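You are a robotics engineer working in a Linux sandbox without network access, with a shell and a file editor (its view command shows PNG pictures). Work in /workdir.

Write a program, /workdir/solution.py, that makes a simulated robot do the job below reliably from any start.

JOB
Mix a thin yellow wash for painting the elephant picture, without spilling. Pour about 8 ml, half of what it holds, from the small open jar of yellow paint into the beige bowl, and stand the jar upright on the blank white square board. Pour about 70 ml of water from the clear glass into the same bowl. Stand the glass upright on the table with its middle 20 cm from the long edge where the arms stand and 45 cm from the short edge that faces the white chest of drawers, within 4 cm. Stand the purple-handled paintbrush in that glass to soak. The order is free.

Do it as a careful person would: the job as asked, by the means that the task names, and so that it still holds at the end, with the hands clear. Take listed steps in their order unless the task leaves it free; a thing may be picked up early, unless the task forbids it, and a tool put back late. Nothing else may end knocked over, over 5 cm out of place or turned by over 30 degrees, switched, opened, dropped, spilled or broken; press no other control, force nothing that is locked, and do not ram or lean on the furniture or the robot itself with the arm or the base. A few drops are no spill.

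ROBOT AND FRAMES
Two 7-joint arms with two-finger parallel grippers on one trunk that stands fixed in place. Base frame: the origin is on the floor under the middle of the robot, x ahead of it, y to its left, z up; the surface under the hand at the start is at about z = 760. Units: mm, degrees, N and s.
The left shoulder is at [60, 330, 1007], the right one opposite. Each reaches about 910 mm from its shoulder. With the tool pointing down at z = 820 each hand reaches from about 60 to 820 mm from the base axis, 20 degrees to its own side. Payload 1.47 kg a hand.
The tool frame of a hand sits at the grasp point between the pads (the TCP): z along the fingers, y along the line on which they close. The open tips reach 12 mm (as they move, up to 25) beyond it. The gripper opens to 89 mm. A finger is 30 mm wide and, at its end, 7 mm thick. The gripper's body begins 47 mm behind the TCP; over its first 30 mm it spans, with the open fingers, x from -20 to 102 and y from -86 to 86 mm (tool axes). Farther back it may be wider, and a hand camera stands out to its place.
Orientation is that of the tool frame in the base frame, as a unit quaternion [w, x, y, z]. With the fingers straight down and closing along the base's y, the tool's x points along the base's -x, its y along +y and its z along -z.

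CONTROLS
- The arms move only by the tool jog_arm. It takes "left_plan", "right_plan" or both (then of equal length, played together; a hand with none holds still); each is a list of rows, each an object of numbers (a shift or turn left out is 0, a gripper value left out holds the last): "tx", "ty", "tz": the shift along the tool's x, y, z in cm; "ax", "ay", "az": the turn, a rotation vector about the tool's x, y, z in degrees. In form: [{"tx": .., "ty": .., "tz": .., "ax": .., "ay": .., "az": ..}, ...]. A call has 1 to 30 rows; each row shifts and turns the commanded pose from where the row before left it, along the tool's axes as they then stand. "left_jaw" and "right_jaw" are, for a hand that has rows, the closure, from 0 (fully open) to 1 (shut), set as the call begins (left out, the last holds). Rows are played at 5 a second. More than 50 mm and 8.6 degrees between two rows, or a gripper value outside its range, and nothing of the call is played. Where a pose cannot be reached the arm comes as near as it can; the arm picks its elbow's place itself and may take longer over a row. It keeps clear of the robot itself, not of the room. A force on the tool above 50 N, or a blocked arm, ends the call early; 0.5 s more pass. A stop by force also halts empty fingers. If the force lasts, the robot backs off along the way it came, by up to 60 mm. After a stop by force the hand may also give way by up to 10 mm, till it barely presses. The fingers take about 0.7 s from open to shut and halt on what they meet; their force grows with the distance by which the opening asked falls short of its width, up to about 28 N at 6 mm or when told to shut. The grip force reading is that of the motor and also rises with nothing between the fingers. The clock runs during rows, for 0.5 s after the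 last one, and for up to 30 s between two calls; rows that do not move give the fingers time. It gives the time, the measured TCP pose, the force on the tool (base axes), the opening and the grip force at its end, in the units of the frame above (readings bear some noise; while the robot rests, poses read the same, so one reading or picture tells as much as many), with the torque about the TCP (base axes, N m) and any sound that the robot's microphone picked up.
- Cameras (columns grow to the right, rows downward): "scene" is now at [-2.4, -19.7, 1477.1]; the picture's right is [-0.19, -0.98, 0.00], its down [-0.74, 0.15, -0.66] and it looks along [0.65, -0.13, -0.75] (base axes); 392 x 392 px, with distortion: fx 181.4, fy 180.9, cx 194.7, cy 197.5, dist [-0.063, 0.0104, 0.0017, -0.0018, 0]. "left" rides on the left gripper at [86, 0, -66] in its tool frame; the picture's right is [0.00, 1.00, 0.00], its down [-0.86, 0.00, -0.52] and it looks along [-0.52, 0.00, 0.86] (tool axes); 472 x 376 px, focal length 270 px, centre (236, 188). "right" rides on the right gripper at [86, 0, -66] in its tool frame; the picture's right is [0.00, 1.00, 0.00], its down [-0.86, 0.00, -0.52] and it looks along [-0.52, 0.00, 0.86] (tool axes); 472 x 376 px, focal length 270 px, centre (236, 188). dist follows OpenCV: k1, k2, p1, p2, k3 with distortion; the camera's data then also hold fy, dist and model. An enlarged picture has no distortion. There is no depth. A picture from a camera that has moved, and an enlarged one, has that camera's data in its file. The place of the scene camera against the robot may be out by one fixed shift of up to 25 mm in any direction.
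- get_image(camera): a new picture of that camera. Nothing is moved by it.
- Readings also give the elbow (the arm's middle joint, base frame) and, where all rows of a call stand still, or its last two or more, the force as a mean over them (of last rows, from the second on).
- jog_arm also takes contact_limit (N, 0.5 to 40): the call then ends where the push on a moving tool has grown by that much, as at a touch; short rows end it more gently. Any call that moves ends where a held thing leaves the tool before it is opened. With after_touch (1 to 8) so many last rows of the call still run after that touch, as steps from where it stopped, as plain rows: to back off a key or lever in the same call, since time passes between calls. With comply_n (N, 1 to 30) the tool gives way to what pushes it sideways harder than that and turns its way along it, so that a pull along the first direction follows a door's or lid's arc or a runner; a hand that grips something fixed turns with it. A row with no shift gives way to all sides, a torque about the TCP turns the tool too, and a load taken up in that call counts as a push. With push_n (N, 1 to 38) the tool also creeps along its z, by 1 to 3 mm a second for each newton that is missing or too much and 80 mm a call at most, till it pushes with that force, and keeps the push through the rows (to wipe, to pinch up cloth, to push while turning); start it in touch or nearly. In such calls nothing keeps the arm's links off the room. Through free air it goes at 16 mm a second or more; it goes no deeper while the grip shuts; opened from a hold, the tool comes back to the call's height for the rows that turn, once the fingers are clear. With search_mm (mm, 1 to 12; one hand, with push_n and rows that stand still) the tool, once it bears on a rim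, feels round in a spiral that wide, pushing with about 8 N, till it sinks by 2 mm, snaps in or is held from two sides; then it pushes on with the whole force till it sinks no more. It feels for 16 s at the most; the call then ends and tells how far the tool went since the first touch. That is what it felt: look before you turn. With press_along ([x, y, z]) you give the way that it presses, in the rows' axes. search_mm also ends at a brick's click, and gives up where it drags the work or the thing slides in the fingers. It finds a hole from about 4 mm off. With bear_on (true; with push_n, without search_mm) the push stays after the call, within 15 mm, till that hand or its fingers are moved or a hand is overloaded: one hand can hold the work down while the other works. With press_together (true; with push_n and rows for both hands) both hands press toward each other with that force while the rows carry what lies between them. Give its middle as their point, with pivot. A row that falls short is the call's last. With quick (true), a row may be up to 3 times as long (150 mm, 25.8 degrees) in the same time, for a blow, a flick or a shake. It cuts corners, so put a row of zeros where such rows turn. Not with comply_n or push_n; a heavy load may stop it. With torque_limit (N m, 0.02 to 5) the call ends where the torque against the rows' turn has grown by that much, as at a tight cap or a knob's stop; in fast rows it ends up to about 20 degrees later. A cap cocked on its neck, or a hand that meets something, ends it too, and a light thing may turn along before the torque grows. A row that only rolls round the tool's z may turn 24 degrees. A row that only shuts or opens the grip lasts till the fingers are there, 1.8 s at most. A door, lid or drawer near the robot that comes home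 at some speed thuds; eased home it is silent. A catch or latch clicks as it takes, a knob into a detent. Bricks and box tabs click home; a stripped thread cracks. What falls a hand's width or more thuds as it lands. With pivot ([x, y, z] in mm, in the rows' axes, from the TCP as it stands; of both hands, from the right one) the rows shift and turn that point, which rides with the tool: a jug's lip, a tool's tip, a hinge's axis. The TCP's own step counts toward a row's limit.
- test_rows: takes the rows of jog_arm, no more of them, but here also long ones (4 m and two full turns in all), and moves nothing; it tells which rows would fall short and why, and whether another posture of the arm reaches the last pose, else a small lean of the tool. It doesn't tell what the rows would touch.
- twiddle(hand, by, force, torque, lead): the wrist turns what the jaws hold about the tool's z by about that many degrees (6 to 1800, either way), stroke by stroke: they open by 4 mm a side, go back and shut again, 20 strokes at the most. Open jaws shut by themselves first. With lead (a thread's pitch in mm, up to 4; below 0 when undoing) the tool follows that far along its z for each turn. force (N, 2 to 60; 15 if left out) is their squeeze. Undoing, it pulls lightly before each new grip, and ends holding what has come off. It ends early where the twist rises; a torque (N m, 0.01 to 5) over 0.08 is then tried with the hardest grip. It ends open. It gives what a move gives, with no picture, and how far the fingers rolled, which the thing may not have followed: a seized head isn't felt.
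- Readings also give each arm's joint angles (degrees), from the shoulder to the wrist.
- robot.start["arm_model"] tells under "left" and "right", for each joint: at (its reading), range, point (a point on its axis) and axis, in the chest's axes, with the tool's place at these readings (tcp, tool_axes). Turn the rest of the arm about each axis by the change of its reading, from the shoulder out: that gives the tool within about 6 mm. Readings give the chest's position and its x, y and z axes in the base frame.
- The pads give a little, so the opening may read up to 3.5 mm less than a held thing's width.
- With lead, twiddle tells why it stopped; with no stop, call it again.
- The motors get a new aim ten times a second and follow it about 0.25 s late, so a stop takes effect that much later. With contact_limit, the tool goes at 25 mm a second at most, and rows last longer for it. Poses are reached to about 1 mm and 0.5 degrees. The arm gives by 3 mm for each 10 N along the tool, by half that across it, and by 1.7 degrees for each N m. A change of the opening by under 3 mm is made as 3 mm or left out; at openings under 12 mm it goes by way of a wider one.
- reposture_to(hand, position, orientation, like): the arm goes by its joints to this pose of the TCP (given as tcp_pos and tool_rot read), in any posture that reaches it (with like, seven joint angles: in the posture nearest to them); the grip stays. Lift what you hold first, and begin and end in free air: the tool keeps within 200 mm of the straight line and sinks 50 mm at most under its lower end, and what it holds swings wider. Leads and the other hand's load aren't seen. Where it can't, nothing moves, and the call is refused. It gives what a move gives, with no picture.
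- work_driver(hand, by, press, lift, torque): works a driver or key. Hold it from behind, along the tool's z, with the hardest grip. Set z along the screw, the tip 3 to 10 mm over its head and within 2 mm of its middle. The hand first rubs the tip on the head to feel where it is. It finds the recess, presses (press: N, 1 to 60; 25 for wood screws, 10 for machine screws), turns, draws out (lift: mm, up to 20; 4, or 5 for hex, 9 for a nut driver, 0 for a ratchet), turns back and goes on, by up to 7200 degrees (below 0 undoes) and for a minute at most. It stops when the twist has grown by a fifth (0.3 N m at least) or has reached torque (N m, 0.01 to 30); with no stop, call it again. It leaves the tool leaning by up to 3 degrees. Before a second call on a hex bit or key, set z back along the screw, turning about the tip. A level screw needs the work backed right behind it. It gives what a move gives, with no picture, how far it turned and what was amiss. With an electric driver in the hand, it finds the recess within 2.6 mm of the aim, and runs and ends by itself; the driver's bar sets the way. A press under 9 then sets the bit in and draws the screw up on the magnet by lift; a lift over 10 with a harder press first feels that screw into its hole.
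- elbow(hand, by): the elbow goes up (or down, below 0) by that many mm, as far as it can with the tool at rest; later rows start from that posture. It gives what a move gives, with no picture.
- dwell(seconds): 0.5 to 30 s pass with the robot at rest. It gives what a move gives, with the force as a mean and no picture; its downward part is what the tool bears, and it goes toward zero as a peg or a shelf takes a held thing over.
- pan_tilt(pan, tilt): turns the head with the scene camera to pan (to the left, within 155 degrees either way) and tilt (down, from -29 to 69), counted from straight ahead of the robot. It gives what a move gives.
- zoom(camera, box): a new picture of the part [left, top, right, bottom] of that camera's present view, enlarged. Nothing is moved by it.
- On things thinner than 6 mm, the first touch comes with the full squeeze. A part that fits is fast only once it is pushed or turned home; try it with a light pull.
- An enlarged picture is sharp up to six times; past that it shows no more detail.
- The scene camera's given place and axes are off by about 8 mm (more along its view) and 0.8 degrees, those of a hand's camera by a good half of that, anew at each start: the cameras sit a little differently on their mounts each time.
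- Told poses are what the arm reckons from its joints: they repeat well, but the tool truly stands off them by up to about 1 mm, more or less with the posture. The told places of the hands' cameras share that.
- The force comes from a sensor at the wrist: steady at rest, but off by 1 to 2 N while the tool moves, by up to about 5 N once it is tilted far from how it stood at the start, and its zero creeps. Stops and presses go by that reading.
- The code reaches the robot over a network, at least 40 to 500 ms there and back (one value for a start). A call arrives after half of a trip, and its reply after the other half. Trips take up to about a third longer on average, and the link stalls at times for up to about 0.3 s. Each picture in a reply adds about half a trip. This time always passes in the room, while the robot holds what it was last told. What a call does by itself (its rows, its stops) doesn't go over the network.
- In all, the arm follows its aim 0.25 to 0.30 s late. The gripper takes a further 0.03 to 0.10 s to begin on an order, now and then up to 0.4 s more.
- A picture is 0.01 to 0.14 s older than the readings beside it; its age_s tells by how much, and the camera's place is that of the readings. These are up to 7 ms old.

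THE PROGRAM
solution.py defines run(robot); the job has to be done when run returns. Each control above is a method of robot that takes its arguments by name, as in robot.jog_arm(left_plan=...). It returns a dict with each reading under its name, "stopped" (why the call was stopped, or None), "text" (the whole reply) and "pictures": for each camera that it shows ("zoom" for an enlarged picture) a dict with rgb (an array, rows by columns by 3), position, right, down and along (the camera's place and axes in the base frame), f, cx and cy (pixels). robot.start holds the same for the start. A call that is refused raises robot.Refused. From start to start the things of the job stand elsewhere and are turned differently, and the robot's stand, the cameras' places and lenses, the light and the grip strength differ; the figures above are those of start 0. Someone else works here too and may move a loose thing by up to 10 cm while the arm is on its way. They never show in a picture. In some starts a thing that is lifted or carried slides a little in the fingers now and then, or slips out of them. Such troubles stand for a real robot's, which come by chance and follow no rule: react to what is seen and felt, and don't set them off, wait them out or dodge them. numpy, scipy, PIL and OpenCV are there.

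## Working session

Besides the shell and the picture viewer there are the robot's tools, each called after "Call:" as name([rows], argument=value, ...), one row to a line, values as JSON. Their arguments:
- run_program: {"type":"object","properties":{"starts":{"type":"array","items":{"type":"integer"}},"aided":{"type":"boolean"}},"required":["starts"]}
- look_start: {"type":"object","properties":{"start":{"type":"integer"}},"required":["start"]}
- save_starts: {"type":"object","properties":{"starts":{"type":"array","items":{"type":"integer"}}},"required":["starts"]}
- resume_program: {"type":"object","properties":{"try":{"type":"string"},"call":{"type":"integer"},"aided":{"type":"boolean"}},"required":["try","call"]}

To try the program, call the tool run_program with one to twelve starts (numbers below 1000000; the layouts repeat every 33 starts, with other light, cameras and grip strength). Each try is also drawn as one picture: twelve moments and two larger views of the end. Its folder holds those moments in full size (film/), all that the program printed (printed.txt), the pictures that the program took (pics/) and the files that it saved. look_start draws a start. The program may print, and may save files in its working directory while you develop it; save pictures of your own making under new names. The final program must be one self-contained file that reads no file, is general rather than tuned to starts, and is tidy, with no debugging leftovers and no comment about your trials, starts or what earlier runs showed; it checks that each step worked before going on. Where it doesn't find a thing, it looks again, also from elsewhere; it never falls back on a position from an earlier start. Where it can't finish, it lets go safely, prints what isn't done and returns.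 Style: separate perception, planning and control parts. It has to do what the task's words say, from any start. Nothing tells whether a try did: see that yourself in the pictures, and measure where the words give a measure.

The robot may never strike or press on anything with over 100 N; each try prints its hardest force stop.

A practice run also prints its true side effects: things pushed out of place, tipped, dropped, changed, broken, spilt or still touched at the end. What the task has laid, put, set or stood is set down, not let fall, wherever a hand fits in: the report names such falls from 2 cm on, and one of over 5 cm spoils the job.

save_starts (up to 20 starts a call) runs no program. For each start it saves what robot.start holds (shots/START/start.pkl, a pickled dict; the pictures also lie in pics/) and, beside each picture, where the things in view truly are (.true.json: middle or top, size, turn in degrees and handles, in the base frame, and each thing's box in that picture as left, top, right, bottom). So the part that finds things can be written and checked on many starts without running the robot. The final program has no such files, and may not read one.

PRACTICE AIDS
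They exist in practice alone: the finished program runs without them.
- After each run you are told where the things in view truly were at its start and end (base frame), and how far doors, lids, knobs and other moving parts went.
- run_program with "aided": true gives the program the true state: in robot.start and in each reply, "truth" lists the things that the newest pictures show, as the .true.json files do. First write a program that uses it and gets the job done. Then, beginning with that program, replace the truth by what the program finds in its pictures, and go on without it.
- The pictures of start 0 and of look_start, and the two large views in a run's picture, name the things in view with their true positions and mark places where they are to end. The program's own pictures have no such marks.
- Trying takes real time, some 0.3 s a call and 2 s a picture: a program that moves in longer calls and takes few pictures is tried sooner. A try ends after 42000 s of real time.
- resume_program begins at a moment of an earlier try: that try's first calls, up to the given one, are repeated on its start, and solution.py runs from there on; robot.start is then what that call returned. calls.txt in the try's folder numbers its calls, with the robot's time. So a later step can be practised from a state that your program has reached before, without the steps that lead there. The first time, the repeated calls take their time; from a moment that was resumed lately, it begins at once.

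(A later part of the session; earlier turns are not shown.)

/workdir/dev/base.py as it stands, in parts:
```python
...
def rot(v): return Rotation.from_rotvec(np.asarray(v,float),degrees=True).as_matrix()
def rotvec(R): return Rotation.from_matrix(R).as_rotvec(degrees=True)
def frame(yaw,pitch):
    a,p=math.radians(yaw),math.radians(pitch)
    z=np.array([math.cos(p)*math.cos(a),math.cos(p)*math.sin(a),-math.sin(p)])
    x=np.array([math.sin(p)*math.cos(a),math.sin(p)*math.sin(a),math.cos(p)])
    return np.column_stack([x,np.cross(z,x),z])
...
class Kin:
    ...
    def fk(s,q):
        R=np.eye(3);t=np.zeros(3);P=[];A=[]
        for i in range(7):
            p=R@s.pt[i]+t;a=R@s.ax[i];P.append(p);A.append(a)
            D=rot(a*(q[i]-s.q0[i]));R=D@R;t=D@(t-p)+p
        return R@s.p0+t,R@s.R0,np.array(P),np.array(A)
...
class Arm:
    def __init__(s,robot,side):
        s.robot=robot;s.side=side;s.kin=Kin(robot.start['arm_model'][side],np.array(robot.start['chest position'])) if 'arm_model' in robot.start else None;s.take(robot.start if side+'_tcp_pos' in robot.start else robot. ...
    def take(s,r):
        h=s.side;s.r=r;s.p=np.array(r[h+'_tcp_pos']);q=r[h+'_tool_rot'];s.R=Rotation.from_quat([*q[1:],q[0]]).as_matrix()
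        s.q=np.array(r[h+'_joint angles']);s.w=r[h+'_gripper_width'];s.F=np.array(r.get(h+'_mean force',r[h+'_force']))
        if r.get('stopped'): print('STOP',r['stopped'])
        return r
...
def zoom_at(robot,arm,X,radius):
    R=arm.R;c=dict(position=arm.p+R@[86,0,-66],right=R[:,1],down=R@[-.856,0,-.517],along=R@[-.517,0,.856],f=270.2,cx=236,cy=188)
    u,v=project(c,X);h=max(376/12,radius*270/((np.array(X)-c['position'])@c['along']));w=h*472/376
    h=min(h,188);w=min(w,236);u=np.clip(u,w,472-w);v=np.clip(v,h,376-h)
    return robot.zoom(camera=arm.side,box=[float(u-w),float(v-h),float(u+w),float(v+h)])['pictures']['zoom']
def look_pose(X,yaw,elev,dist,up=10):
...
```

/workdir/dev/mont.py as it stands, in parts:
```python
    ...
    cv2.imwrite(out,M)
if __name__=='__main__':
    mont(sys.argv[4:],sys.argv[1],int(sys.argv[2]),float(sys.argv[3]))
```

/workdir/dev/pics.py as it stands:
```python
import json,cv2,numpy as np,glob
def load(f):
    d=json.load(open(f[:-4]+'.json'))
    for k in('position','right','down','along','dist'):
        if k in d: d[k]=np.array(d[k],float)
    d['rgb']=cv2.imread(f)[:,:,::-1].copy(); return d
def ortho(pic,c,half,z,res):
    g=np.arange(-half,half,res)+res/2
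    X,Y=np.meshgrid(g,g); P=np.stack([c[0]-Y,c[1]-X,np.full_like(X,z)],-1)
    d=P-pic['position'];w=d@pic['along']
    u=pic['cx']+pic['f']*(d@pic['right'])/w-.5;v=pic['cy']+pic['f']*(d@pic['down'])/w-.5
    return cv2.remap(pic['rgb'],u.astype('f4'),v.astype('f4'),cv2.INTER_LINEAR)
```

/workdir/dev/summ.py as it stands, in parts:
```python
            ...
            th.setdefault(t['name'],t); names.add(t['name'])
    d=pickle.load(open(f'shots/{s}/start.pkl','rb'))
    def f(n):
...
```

View /workdir/dev/v.png

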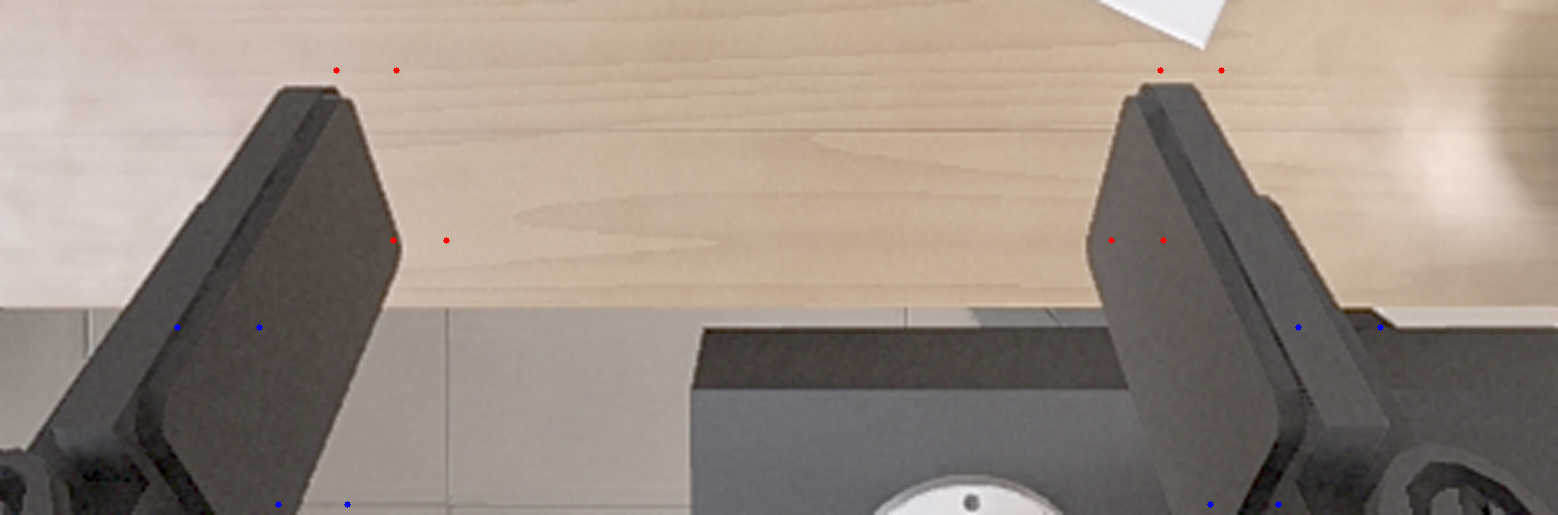

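```bash
cd /workdir; cat > dev/fing.py <<'E'
import sys,glob,cv2,numpy as np,pickle,json,os; sys.path.insert(0,'dev')
from pics import *
from scipy.spatial.transform import Rotation as Ro
from scipy.optimize import least_squares
from scipy.ndimage import map_coordinates as mc
np.set_printoptions(precision=2,suppress=True,linewidth=200)
C0=np.array([86,0,-65.5]);A0=np.array([[0,1,0],[-.856,0,-.517],[-.517,0,.856]]);A0/=np.linalg.norm(A0,axis=1)[:,None]
def segs(m):
    zt,xl,yo,xt,zd,yi=m
    S=[]
    for s in(-1,1):
        S+=[([-10,s*yi,zt],[10,s*yi,zt],[0,s*yi,0]),([xl,s*yi,5],[xl,s*yi,-17],[0,s*yi,0]),([xt,s*yo,7],[xt,s*yo,-2],[xt,s*yi,0]),([xt,s*(yo-3.5),zd],[xt,s*(yo-1.2),zd],[xt,s*yi,0])]
    return np.array(S,float)
def proj(X,d):
    c=(X-C0-d[:3])@(Ro.from_rotvec(d[3:],degrees=True).as_matrix().T@A0).T
    return np.stack([235.5+270.2*c[...,0]/c[...,2],187.5+270.2*c[...,1]/c[...,2]],-1)
def pts(m,d):
    S=segs(m);U=[];N=[]
    for k,(a,b,i) in enumerate(S):
        n=[10,10,6,3][k%4]
        u=proj(a+np.linspace(0,1,n)[:,None]*(b-a),d);t=u[-1]-u[0];nn=np.array([t[1],-t[0]])/np.linalg.norm(t)
        if nn@(proj(i,d)-u[0])>0: nn=-nn
        U.append(u);N.append(np.tile(nn,(n,1)))
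    return np.vstack(U),np.vstack(N)
def samp(g,u): return mc(g,[u[...,1],u[...,0]],order=1,mode='nearest')
def edges(g,U,N,r):
    t=np.arange(-r,r+.01,.25);P=samp(g,U[:,None]+t[None,:,None]*N[:,None])
    lo=np.median(P[:,:4],1);hi=np.median(P[:,-4:],1)
    f=np.clip((P-lo[:,None])/np.maximum(hi-lo,1)[:,None],0,1)
    off=r-(f.sum(1)-.5)*.25
    return U+off[:,None]*N,(hi-lo>35)&(lo<70)
def fit(g,m):
    best=None
    b=(cv2.GaussianBlur(g,(0,0),1)>62).astype('f4')
    for dz in np.arange(-9,9.1,1.5):
        U,N=pts(m,np.r_[dz*A0[2],0,0,0])
        du,dv=np.meshgrid(np.arange(-30,31,1.5),np.arange(-30,31,1.5));D=np.stack([du.ravel(),dv.ravel()],-1)
        sc=(samp(b,U+2.5*N+D[:,None])-samp(b,U-2.5*N+D[:,None])).sum(1);k=sc.argmax()
        if best is None or sc[k]>best[0]: best=(sc[k],dz,D[k])
    d=np.r_[best[1]*A0[2]-(best[2][0]*A0[0]+best[2][1]*A0[1])*108/270,0,0,0]
    for r in(6,4,3):
        U,N=pts(m,d);E,ok=edges(g,U,N,r)
        def res(d):
            U,N=pts(m,d);return np.r_[((U-E)*N).sum(1)[ok]/.25,d[:3]/4,d[3:]/.35]
        o=least_squares(res,d,loss='soft_l1');d=o.x
    return d,E,ok,np.abs(o.fun[:-6]).mean()*.25
if __name__=='__main__':
    G=[]
    for s in sorted(int(x) for x in os.listdir('shots')):
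        d=pickle.load(open(f'shots/{s}/start.pkl','rb'))
        for h in('left','right'):
            fs=[f for f in glob.glob(f'runs/014_start{s}/pics/*_{h}.png')]
            g=np.max([cv2.imread(f).max(2) for f in fs],0) if fs else d['pictures'][h]['rgb'].max(2)
            q=d[h+'_tool_rot'];R=Ro.from_quat([*q[1:],q[0]]).as_matrix();c=d['pictures'][h]
            G.append((s,h,g.astype('f4'),R.T@(c['position']-d[h+'_tcp_pos'])-C0))
    m=np.array([11,-14,51,15,11.5,44.35])
    for it in range(3):
        F=[fit(g[2],m) for g in G];good=[i for i,f in enumerate(F) if f[3]<.8 and f[2].sum()>40]
        def res(x):
            o=[]
            for j,i in enumerate(good):
                d=x[6+6*j:12+6*j];U,N=pts(x[:6],d);o.append(np.r_[((U-F[i][1])*N).sum(1)[F[i][2]]/.25,d[:3]/3,d[3:]/.3])
            return np.concatenate(o+[[(x[5]-44.35)/.2]])
        x=np.r_[m,np.concatenate([F[i][0] for i in good])]
        from scipy.sparse import lil_matrix
        n=[F[i][2].sum()+6 for i in good];sp=lil_matrix((sum(n)+1,len(x)));sp[:,:6]=1;a=0
        for j,k in enumerate(n): sp[a:a+k,6+6*j:12+6*j]=1;a+=k
        o=least_squares(res,x,jac_sparsity=sp,loss='soft_l1',max_nfev=15);m=o.x[:6];D=o.x[6:].reshape(-1,6)
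        print(len(good),m,'mean',D.mean(0),'sd',D.std(0),np.abs(o.fun).mean()*.25)
    for g,f in list(zip(G,F))[:10]: print(g[0],g[1],g[3],f[0],round(f[3],2),f[2].sum())
    pickle.dump((m,{(g[0],g[1]):f[0] for g,f in zip(G,F)}),open('dev/fing.pkl','wb'))
E
time python3 dev/fing.py
```

```text
60 [ 11.63 -14.26  51.12  15.56  10.94  44.2 ] mean [ 0.16  0.13  0.08 -0.05 -0.04 -0.01] sd [2.78 2.77 4.71 0.25 0.26 0.31] 0.12804831683667806
62 [ 11.72 -14.24  50.83  16.15  10.41  44.2 ] mean [ 0.08  0.23  0.42  0.02 -0.05 -0.  ] sd [2.79 2.73 5.1  0.27 0.28 0.34] 0.14054200215032403
63 [ 11.67 -14.23  50.78  16.22  10.3   44.2 ] mean [-0.05  0.33  0.46 -0.   -0.06 -0.01] sd [2.9  2.87 5.22 0.26 0.27 0.31] 0.14232143002668698
0 left [ 2.14 -0.54 -0.62] [-0.28  4.94  1.96 -0.06 -0.12  0.2 ] 0.09 58
0 right [0.5 0.  0.6] [-2.01  1.34  0.29 -0.37 -0.02  0.39] 0.13 58
1 left [-2.1 -0.2 -0.6] [ 3.4  -8.12 -8.6   0.07  0.17 -0.2 ] 0.07 58
1 right [0.57 0.3  0.83] [-1.18  1.13  3.24 -0.6  -0.09 -0.21] 0.12 58
2 left [-0.6 -1.9 -0.5] [-2.62 -2.74  5.19 -0.14 -0.06 -0.22] 0.07 58
2 right [0.4 0.1 0.5] [-0.04  1.87  2.82  0.45  0.01 -0.52] 0.15 58
3 left [ 1.9 -2.1 -0.3] [ 0.57 -0.74 -1.11  0.08  0.02  0.3 ] 0.08 58
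3 right [0.  0.  0.9] [ 3.35  0.81  6.48  0.03 -0.05 -0.36] 0.17 56
4 left [-0.9 -1.7 -0.6] [ 0.7  -3.09 -0.19  0.05  0.11  0.23] 0.07 58
4 right [0.23 0.34 0.47] [-2.73 -0.83  7.23 -0.73  0.1  -0.05] 0.11 58
real	0m56.204s
user	0m52.574s
sys	0m3.040s
```

```bash
cd /workdir
cat > dev/ikfit.py <<'E'
import sys,pickle,json; sys.path.insert(0,'dev')
from base import *
def track(k,q,p1,R1,W,gain,rest,n=40):
    p0,R0,_,_=k.fk(q);rv=rotvec(R0.T@R1);q=q.copy();mid=k.lim.mean(1);half=(k.lim[:,1]-k.lim[:,0])/2
    for i in range(1,n+3):
        u=min(1,i/n);p=p0+(p1-p0)*u;R=R0@rot(rv*u)
        c,C,P,A=k.fk(q);e=np.r_[p-c,np.radians(rotvec(R@C.T))*300]
        J=np.vstack([np.cross(A,c-P).T,A.T*300]);Ji=W[:,None]*J.T@np.linalg.inv(J@(W[:,None]*J.T)+25*np.eye(6))
        q+=np.degrees(Ji@e)
    return q
for s in [0,2,14]:
    d=pickle.load(open(f'shots/{s}/start.pkl','rb'));log=json.load(open(f'runs/014_start{s}/log.json'))
    for h in('left','right'):
        k=Kin(d['arm_model'][h],np.array(d['chest position']));L=[l for l in log if l['side']==h]
        for a,b in zip(L,L[1:]):
            q=track(k,np.array(a['q']),np.array(b['p']),np.array(b['R']),np.ones(7),0,0)
            if s==0 or abs(q-b['q']).max()>8: print(s,h,np.array(b['q']),q-b['q'],np.linalg.norm(k.fk(np.array(b['q']))[0]-b['p']).round(1))
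d=pickle.load(open(f'shots/0/start.pkl','rb'));k=Kin(d['arm_model']['right'],np.array(d['chest position']))
print(track(k,np.array(d['right_joint angles']),np.array([623.3,-87.6,1067.3]),frame(180,90),np.ones(7),0,0),[52.1,40.2,-54.9,56.7,31.9,96.1,-171.4])
E
python3 dev/ikfit.py
```

```text
0 left [-13.3  10.   13.3 100.6  -3.2  39.    1.3] [-1.   0.1  1.1 -0.1 -0.3  0.   0.1] 0.6
0 left [ 12.7  22.4  16.1  82.5 -25.6  49.8  38.2] [-0.7  0.   0.9 -0.  -0.4  0.1  0.2] 0.7
0 left [ 19.9 -37.8  21.  141.6  -8.4  49.7  43.4] [ 1.6  0.4 -1.3  0.  -1.4  0.1  1.2] 0.6
0 left [ 11.5 -51.1 -28.6 147.8 -19.6  49.3  -4.4] [ 0.2 -0.2 -0.1  0.1 -0.4  0.   0.4] 0.2
0 left [ 11.3   3.9 -21.5 143.9 -23.2 -11.1  20.1] [-4.  -0.2  4.8  0.3  4.   0.2 -3.7] 0.2
0 left [ 29.9  27.7 -38.  157.   -7.1 -65.8  18.2] [-8.2 -2.4  9.1  0.2  2.1  0.4 -5.1] 0.5
0 right [-26.2 -67.1  37.7 148.1  38.7  62.3  -8.5] [ 0.  -0.1 -0.   0.1  0.1 -0.  -0.1] 0.1
0 right [-115.3  -32.3  112.4   89.7   34.3   47.8   -8. ] [-0.1  0.1  0.3 -0.1 -0.1 -0.1  0.2] 1.3
0 right [-108.   -21.7  119.9  111.6   42.9   23.2  -29.7] [-0.5  0.3  0.7  0.1 -0.6 -0.3  0.4] 0.5
0 right [-100.8  -14.   117.4  123.3  159.4   11.9 -148.2] [ 2.7 -1.2 -2.6  0.3 -1.5  0.5  2.8] 0.3
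0 right [-41.5 -44.6  12.4 146.8  30.8  53.  -44.4] [-135.4   62.6  142.   -30.   155.  -103.9 -161.9] 0.2
2 right [-166.7   51.7  150.7  147.6  -21.7   49.9   -2.6] [-35.8  -7.6  27.7   0.4  36.2  -1.7 -28.4] 0.5
14 left [-51.3  42.2  57.8 147.9  14.4 -63.1 -38.9] [ 114.   -27.4 -119.9   -9.4  158.4   94.5 -122. ] 0.9
14 right [-154.6   58.4  142.8  146.7  -34.6   55.1    7.2] [-28.8 -11.6  19.9   1.9  31.   -8.2 -24.3] 0.2
[  52.2   40.6  -55.6   56.5   32.7   96.5 -171.7] [52.1, 40.2, -54.9, 56.7, 31.9, 96.1, -171.4]
```

```bash
cd /workdir && ls -la . dev runs | head -100
```

```text
.:
total 40
drwxr-xr-x  7 agent agent 4096 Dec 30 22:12 .
drwxr-xr-x 22 root  root  4096 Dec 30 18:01 ..
drwxr-xr-x  2 agent agent 4096 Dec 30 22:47 dev
drwxr-xr-x  2 agent agent 4096 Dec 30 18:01 pics
drwxr-xr-x 23 agent agent 4096 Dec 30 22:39 runs
drwxr-xr-x 35 agent agent 4096 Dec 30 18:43 shots
-rw-r--r--  1 agent agent 7025 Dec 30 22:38 solution.py
drwxr-xr-x  3 agent agent 4096 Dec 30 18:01 start0

dev:
total 8500
drwxr-xr-x 2 agent agent    4096 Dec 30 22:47 .
drwxr-xr-x 7 agent agent    4096 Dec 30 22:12 ..
-rw-r--r-- 1 agent agent    5299 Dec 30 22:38 base.py
-rw-r--r-- 1 agent agent     935 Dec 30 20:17 e1.py
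-rw-r--r-- 1 agent agent    1725 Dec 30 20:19 e2.py
-rw-r--r-- 1 agent agent    1008 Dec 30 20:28 e3.py
-rw-r--r-- 1 agent agent    1622 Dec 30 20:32 e4.py
-rw-r--r-- 1 agent agent    1483 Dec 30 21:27 e5.py
-rw-r--r-- 1 agent agent     491 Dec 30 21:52 e6.py
-rw-r--r-- 1 agent agent     427 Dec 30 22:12 e7.py
-rw-r--r-- 1 agent agent     776 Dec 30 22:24 e8.py
-rw-r--r-- 1 agent agent    1726 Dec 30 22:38 e9.py
-rw-r--r-- 1 agent agent    5757 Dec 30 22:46 fing.pkl
-rw-r--r-- 1 agent agent    3886 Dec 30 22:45 fing.py
-rw-r--r-- 1 agent agent    1278 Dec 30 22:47 ikfit.py
-rw-r--r-- 1 agent agent 2752609 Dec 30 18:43 m0.png
-rw-r--r-- 1 agent agent 2585348 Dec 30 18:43 m12.png
-rw-r--r-- 1 agent agent 2001422 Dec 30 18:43 m24.png
-rw-r--r-- 1 agent agent     881 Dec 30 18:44 mont.py
-rw-r--r-- 1 agent agent     591 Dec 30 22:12 pics.py
-rw-r--r-- 1 agent agent     846 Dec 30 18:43 summ.py
-rw-r--r-- 1 agent agent  644998 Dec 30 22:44 v.png
-rw-r--r-- 1 agent agent  625395 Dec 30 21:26 w.png

runs:
total 92
drwxr-xr-x 23 agent agent 4096 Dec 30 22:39 .
drwxr-xr-x  7 agent agent 4096 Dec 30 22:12 ..
drwxr-xr-x  4 agent agent 4096 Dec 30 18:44 003_start0
drwxr-xr-x  4 agent agent 4096 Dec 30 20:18 004_start0
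drwxr-xr-x  4 agent agent 4096 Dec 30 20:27 005_start0
drwxr-xr-x  4 agent agent 4096 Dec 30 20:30 006_start0
drwxr-xr-x  4 agent agent 4096 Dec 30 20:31 006_start33
drwxr-xr-x  4 agent agent 4096 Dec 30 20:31 006_start5
drwxr-xr-x  4 agent agent 4096 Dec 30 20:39 007_start5
drwxr-xr-x  4 agent agent 4096 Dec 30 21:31 008_start5
drwxr-xr-x  4 agent agent 4096 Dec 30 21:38 009_start38
drwxr-xr-x  4 agent agent 4096 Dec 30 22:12 010_start38
drwxr-xr-x  4 agent agent 4096 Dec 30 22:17 011_start38
drwxr-xr-x  4 agent agent 4096 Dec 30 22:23 012_start38
drwxr-xr-x  4 agent agent 4096 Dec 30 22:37 013_start38
drwxr-xr-x  4 agent agent 4096 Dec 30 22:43 014_start0
drwxr-xr-x  4 agent agent 4096 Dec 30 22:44 014_start1
drwxr-xr-x  4 agent agent 4096 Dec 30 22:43 014_start14
drwxr-xr-x  4 agent agent 4096 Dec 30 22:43 014_start16
drwxr-xr-x  4 agent agent 4096 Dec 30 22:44 014_start18
drwxr-xr-x  4 agent agent 4096 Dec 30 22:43 014_start2
drwxr-xr-x  4 agent agent 4096 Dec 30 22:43 014_start3
drwxr-xr-x  4 agent agent 4096 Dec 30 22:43 014_start4
```

```bash
cd /workdir && cat dev/base.py && cat dev/pics.py dev/mont.py && cat dev/fing.py && cat dev/ikfit.py
```

```text
import math, time, json
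import numpy as np, cv2
from scipy.spatial.transform import Rotation
np.set_printoptions(precision=1,suppress=True,linewidth=200)
UP=np.array([0.,0.,1.])
def rot(v): return Rotation.from_rotvec(np.asarray(v,float),degrees=True).as_matrix()
def rotvec(R): return Rotation.from_matrix(R).as_rotvec(degrees=True)
def frame(yaw,pitch):
    a,p=math.radians(yaw),math.radians(pitch)
    z=np.array([math.cos(p)*math.cos(a),math.cos(p)*math.sin(a),-math.sin(p)])
    x=np.array([math.sin(p)*math.cos(a),math.sin(p)*math.sin(a),math.cos(p)])
    return np.column_stack([x,np.cross(z,x),z])
def quat(R):
    q=Rotation.from_matrix(R).as_quat(); return [float(q[3]),*map(float,q[:3])]
class Kin:
    def __init__(s,m,chest):
        s.q0=np.array(m['at']); s.lim=np.array(m['range']); s.pt=np.array(m['point'])+chest
        s.ax=np.array(m['axis']); s.ax/=np.linalg.norm(s.ax,axis=1)[:,None]
        s.p0=np.array(m['tcp'])+chest; s.R0=np.array(m['tool_axes']).T
    def fk(s,q):
        R=np.eye(3);t=np.zeros(3);P=[];A=[]
        for i in range(7):
            p=R@s.pt[i]+t;a=R@s.ax[i];P.append(p);A.append(a)
            D=rot(a*(q[i]-s.q0[i]));R=D@R;t=D@(t-p)+p
        return R@s.p0+t,R@s.R0,np.array(P),np.array(A)
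    def ik(s,p,R,seed,pref=None):
        q=np.array(seed,float)
        for it in range(100):
            c,C,P,A=s.fk(q)
            e=np.r_[p-c,np.radians(rotvec(R@C.T))*200]
            J=np.vstack([np.cross(A,c-P).T,A.T*200])
            Ji=J.T@np.linalg.inv(J@J.T+100*np.eye(6))
            d=np.degrees(Ji@e)
            if pref is not None and it<60: d+=0.3*(np.eye(7)-np.linalg.pinv(J)@J)@(np.array([0,0,1,0,0.3,0,0])*(pref-q))
            d*=min(1,15/max(1e-9,abs(d).max()))
            q=np.clip(q+d,s.lim[:,0]+3,s.lim[:,1]-3)
            if abs(d).max()<0.01: break
        return q,np.linalg.norm(e)
class Arm:
    def __init__(s,robot,side):
        s.robot=robot;s.side=side;s.kin=Kin(robot.start['arm_model'][side],np.array(robot.start['chest position'])) if 'arm_model' in robot.start else None;s.take(robot.start if side+'_tcp_pos' in robot.start else robot.dwell(seconds=.5))
    def take(s,r):
        h=s.side;s.r=r;s.p=np.array(r[h+'_tcp_pos']);q=r[h+'_tool_rot'];s.R=Rotation.from_quat([*q[1:],q[0]]).as_matrix()
        s.q=np.array(r[h+'_joint angles']);s.w=r[h+'_gripper_width'];s.F=np.array(r.get(h+'_mean force',r[h+'_force']))
        if r.get('stopped'): print('STOP',r['stopped'])
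        return r
    def rows(s,poses):
        p,R=s.p,s.R;out=[]
        for p2,R2 in poses:
            t=R.T@(p2-p)/10;a=rotvec(R.T@R2)
            out.append(dict(zip(['tx','ty','tz','ax','ay','az'],map(float,[*t,*a]))));p,R=p2,R2
        return out
    def play(s,poses,**k):
        for i in range(0,len(poses),30):
            r=s.take(s.robot.jog_arm(**{s.side+'_plan':s.rows(poses[i:i+30])},**k))
            if r['stopped']: break
        return r
    def line(s,p,R,v=150,w=25,pivot=np.zeros(3)):
        a=s.p+s.R@pivot;b=p+R@pivot;rv=rotvec(s.R.T@R)
        n=max(2,int(math.ceil(5*1.57*max(np.linalg.norm(p-s.p)/v,np.linalg.norm(rv)/w))))
        out=[]
        for i in range(1,n+1):
            u=(1-math.cos(math.pi*i/n))/2;C=s.R@rot(rv*u);out.append((a+(b-a)*u-C@pivot,C))
        return out
    def move(s,p,R=None,v=150,w=25,pivot=np.zeros(3),**k):
        return s.play(s.line(np.array(p,float),s.R if R is None else R,v,w,pivot),**k)
    def jaw(s,width,n=5):
        return s.take(s.robot.jog_arm(**{s.side+'_plan':[{'tx':0.}]*n,s.side+'_jaw':float(np.clip(1-width/89,0,1))}))
    def repost(s,p,R):
        p=np.array(p,float);sg=-1 if s.side=='left' else 1
        y=math.degrees(math.atan2(p[1]+sg*330,p[0]-60))
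        seed=np.array([sg*y,0,0,100,0,60,0.])
        q,e=s.kin.ik(p,R,seed,seed)
        return s.take(s.robot.reposture_to(hand=s.side,position=p.tolist(),orientation=quat(R),like=q.tolist()))
    def show(s,tag=''): print(tag,s.side,s.r['clock'],s.p,'q',s.q,'w',s.w,'F',s.F,'g',s.r[s.side+'_grip_force'])
def project(pic,X):
    d=np.asarray(X,float)-pic['position'];z=d@pic['along']
    return np.stack([pic['cx']+pic['f']*(d@pic['right'])/z,pic['cy']+pic['f']*(d@pic['down'])/z],-1)
def zoom_at(robot,arm,X,radius):
    R=arm.R;c=dict(position=arm.p+R@[86,0,-66],right=R[:,1],down=R@[-.856,0,-.517],along=R@[-.517,0,.856],f=270.2,cx=236,cy=188)
    u,v=project(c,X);h=max(376/12,radius*270/((np.array(X)-c['position'])@c['along']));w=h*472/376
    h=min(h,188);w=min(w,236);u=np.clip(u,w,472-w);v=np.clip(v,h,376-h)
    return robot.zoom(camera=arm.side,box=[float(u-w),float(v-h),float(u+w),float(v+h)])['pictures']['zoom']
def look_pose(X,yaw,elev,dist,up=10):
    R=frame(yaw,elev-31.1+up);a,e=math.radians(yaw),math.radians(elev)
    c=np.array(X,float)-dist*np.array([math.cos(e)*math.cos(a),math.cos(e)*math.sin(a),-math.sin(e)])
    return c-R@[86,0,-66],R
def truth(r,name,near=None):
    L=[t for t in r['truth'] if t['name']==name]
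    if near is not None: L.sort(key=lambda t:np.linalg.norm(np.array(t['centre'])[:2]-near[:2]))
    return L[0]
def dirv(y): return np.array([math.cos(math.radians(y)),math.sin(math.radians(y)),0])
def azim(A,X): return math.degrees(math.atan2(X[1]-(330 if A.side=='left' else -330),X[0]-60))
def pitch_of(A): return math.degrees(math.atan2(-A.R[2,2],A.R[2,0]))
import json,cv2,numpy as np,glob
def load(f):
    d=json.load(open(f[:-4]+'.json'))
    for k in('position','right','down','along','dist'):
        if k in d: d[k]=np.array(d[k],float)
    d['rgb']=cv2.imread(f)[:,:,::-1].copy(); return d
def ortho(pic,c,half,z,res):
    g=np.arange(-half,half,res)+res/2
    X,Y=np.meshgrid(g,g); P=np.stack([c[0]-Y,c[1]-X,np.full_like(X,z)],-1)
    d=P-pic['position'];w=d@pic['along']
    u=pic['cx']+pic['f']*(d@pic['right'])/w-.5;v=pic['cy']+pic['f']*(d@pic['down'])/w-.5
    return cv2.remap(pic['rgb'],u.astype('f4'),v.astype('f4'),cv2.INTER_LINEAR)
import sys,cv2,numpy as np,os
def mont(files,out,cols=3,scale=1.0,labels=None):
    ims=[]
    for i,f in enumerate(files):
        im=cv2.imread(f) if isinstance(f,str) else f
        if scale!=1: im=cv2.resize(im,None,fx=scale,fy=scale,interpolation=cv2.INTER_CUBIC if scale>1 else cv2.INTER_AREA)
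        else: im=im.copy()
        lab=labels[i] if labels else (os.path.basename(f)[:-4] if isinstance(f,str) else str(i))
        cv2.putText(im,lab,(4,14),0,0.45,(0,0,255),1,cv2.LINE_AA)
        ims.append(im)
    H=max(i.shape[0] for i in ims); W=max(i.shape[1] for i in ims)
    rows=(len(ims)+cols-1)//cols
    M=np.zeros((rows*H,cols*W,3),np.uint8)
    for k,im in enumerate(ims):
        r,c=divmod(k,cols); M[r*H:r*H+im.shape[0],c*W:c*W+im.shape[1]]=im
    cv2.imwrite(out,M)
if __name__=='__main__':
    mont(sys.argv[4:],sys.argv[1],int(sys.argv[2]),float(sys.argv[3]))
import sys,glob,cv2,numpy as np,pickle,json,os; sys.path.insert(0,'dev')
from pics import *
from scipy.spatial.transform import Rotation as Ro
from scipy.optimize import least_squares
from scipy.ndimage import map_coordinates as mc
np.set_printoptions(precision=2,suppress=True,linewidth=200)
C0=np.array([86,0,-65.5]);A0=np.array([[0,1,0],[-.856,0,-.517],[-.517,0,.856]]);A0/=np.linalg.norm(A0,axis=1)[:,None]
def segs(m):
    zt,xl,yo,xt,zd,yi=m
    S=[]
    for s in(-1,1):
        S+=[([-10,s*yi,zt],[10,s*yi,zt],[0,s*yi,0]),([xl,s*yi,5],[xl,s*yi,-17],[0,s*yi,0]),([xt,s*yo,7],[xt,s*yo,-2],[xt,s*yi,0]),([xt,s*(yo-3.5),zd],[xt,s*(yo-1.2),zd],[xt,s*yi,0])]
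    return np.array(S,float)
def proj(X,d):
    c=(X-C0-d[:3])@(Ro.from_rotvec(d[3:],degrees=True).as_matrix().T@A0).T
    return np.stack([235.5+270.2*c[...,0]/c[...,2],187.5+270.2*c[...,1]/c[...,2]],-1)
def pts(m,d):
    S=segs(m);U=[];N=[]
    for k,(a,b,i) in enumerate(S):
        n=[10,10,6,3][k%4]
        u=proj(a+np.linspace(0,1,n)[:,None]*(b-a),d);t=u[-1]-u[0];nn=np.array([t[1],-t[0]])/np.linalg.norm(t)
        if nn@(proj(i,d)-u[0])>0: nn=-nn
        U.append(u);N.append(np.tile(nn,(n,1)))
    return np.vstack(U),np.vstack(N)
def samp(g,u): return mc(g,[u[...,1],u[...,0]],order=1,mode='nearest')
def edges(g,U,N,r):
    t=np.arange(-r,r+.01,.25);P=samp(g,U[:,None]+t[None,:,None]*N[:,None])
    lo=np.median(P[:,:4],1);hi=np.median(P[:,-4:],1)
    f=np.clip((P-lo[:,None])/np.maximum(hi-lo,1)[:,None],0,1)
    off=r-(f.sum(1)-.5)*.25
    return U+off[:,None]*N,(hi-lo>35)&(lo<70)
def fit(g,m):
    best=None
    b=(cv2.GaussianBlur(g,(0,0),1)>62).astype('f4')
    for dz in np.arange(-9,9.1,1.5):
        U,N=pts(m,np.r_[dz*A0[2],0,0,0])
        du,dv=np.meshgrid(np.arange(-30,31,1.5),np.arange(-30,31,1.5));D=np.stack([du.ravel(),dv.ravel()],-1)
        sc=(samp(b,U+2.5*N+D[:,None])-samp(b,U-2.5*N+D[:,None])).sum(1);k=sc.argmax()
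        if best is None or sc[k]>best[0]: best=(sc[k],dz,D[k])
    d=np.r_[best[1]*A0[2]-(best[2][0]*A0[0]+best[2][1]*A0[1])*108/270,0,0,0]
    for r in(6,4,3):
        U,N=pts(m,d);E,ok=edges(g,U,N,r)
        def res(d):
            U,N=pts(m,d);return np.r_[((U-E)*N).sum(1)[ok]/.25,d[:3]/4,d[3:]/.35]
        o=least_squares(res,d,loss='soft_l1');d=o.x
    return d,E,ok,np.abs(o.fun[:-6]).mean()*.25
if __name__=='__main__':
    G=[]
    for s in sorted(int(x) for x in os.listdir('shots')):
        d=pickle.load(open(f'shots/{s}/start.pkl','rb'))
        for h in('left','right'):
            fs=[f for f in glob.glob(f'runs/014_start{s}/pics/*_{h}.png')]
            g=np.max([cv2.imread(f).max(2) for f in fs],0) if fs else d['pictures'][h]['rgb'].max(2)
            q=d[h+'_tool_rot'];R=Ro.from_quat([*q[1:],q[0]]).as_matrix();c=d['pictures'][h]
            G.append((s,h,g.astype('f4'),R.T@(c['position']-d[h+'_tcp_pos'])-C0))
    m=np.array([11,-14,51,15,11.5,44.35])
    for it in range(3):
        F=[fit(g[2],m) for g in G];good=[i for i,f in enumerate(F) if f[3]<.8 and f[2].sum()>40]
        def res(x):
            o=[]
            for j,i in enumerate(good):
                d=x[6+6*j:12+6*j];U,N=pts(x[:6],d);o.append(np.r_[((U-F[i][1])*N).sum(1)[F[i][2]]/.25,d[:3]/3,d[3:]/.3])
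            return np.concatenate(o+[[(x[5]-44.35)/.2]])
        x=np.r_[m,np.concatenate([F[i][0] for i in good])]
        from scipy.sparse import lil_matrix
        n=[F[i][2].sum()+6 for i in good];sp=lil_matrix((sum(n)+1,len(x)));sp[:,:6]=1;a=0
        for j,k in enumerate(n): sp[a:a+k,6+6*j:12+6*j]=1;a+=k
        o=least_squares(res,x,jac_sparsity=sp,loss='soft_l1',max_nfev=15);m=o.x[:6];D=o.x[6:].reshape(-1,6)
        print(len(good),m,'mean',D.mean(0),'sd',D.std(0),np.abs(o.fun).mean()*.25)
    for g,f in list(zip(G,F))[:10]: print(g[0],g[1],g[3],f[0],round(f[3],2),f[2].sum())
    pickle.dump((m,{(g[0],g[1]):f[0] for g,f in zip(G,F)}),open('dev/fing.pkl','wb'))
import sys,pickle,json; sys.path.insert(0,'dev')
from base import *
def track(k,q,p1,R1,W,gain,rest,n=40):
    p0,R0,_,_=k.fk(q);rv=rotvec(R0.T@R1);q=q.copy();mid=k.lim.mean(1);half=(k.lim[:,1]-k.lim[:,0])/2
    for i in range(1,n+3):
        u=min(1,i/n);p=p0+(p1-p0)*u;R=R0@rot(rv*u)
        c,C,P,A=k.fk(q);e=np.r_[p-c,np.radians(rotvec(R@C.T))*300]
        J=np.vstack([np.cross(A,c-P).T,A.T*300]);Ji=W[:,None]*J.T@np.linalg.inv(J@(W[:,None]*J.T)+25*np.eye(6))
        q+=np.degrees(Ji@e)
    return q
for s in [0,2,14]:
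    d=pickle.load(open(f'shots/{s}/start.pkl','rb'));log=json.load(open(f'runs/014_start{s}/log.json'))
    for h in('left','right'):
        k=Kin(d['arm_model'][h],np.array(d['chest position']));L=[l for l in log if l['side']==h]
        for a,b in zip(L,L[1:]):
            q=track(k,np.array(a['q']),np.array(b['p']),np.array(b['R']),np.ones(7),0,0)
            if s==0 or abs(q-b['q']).max()>8: print(s,h,np.array(b['q']),q-b['q'],np.linalg.norm(k.fk(np.array(b['q']))[0]-b['p']).round(1))
d=pickle.load(open(f'shots/0/start.pkl','rb'));k=Kin(d['arm_model']['right'],np.array(d['chest position']))
print(track(k,np.array(d['right_joint angles']),np.array([623.3,-87.6,1067.3]),frame(180,90),np.ones(7),0,0),[52.1,40.2,-54.9,56.7,31.9,96.1,-171.4])
```

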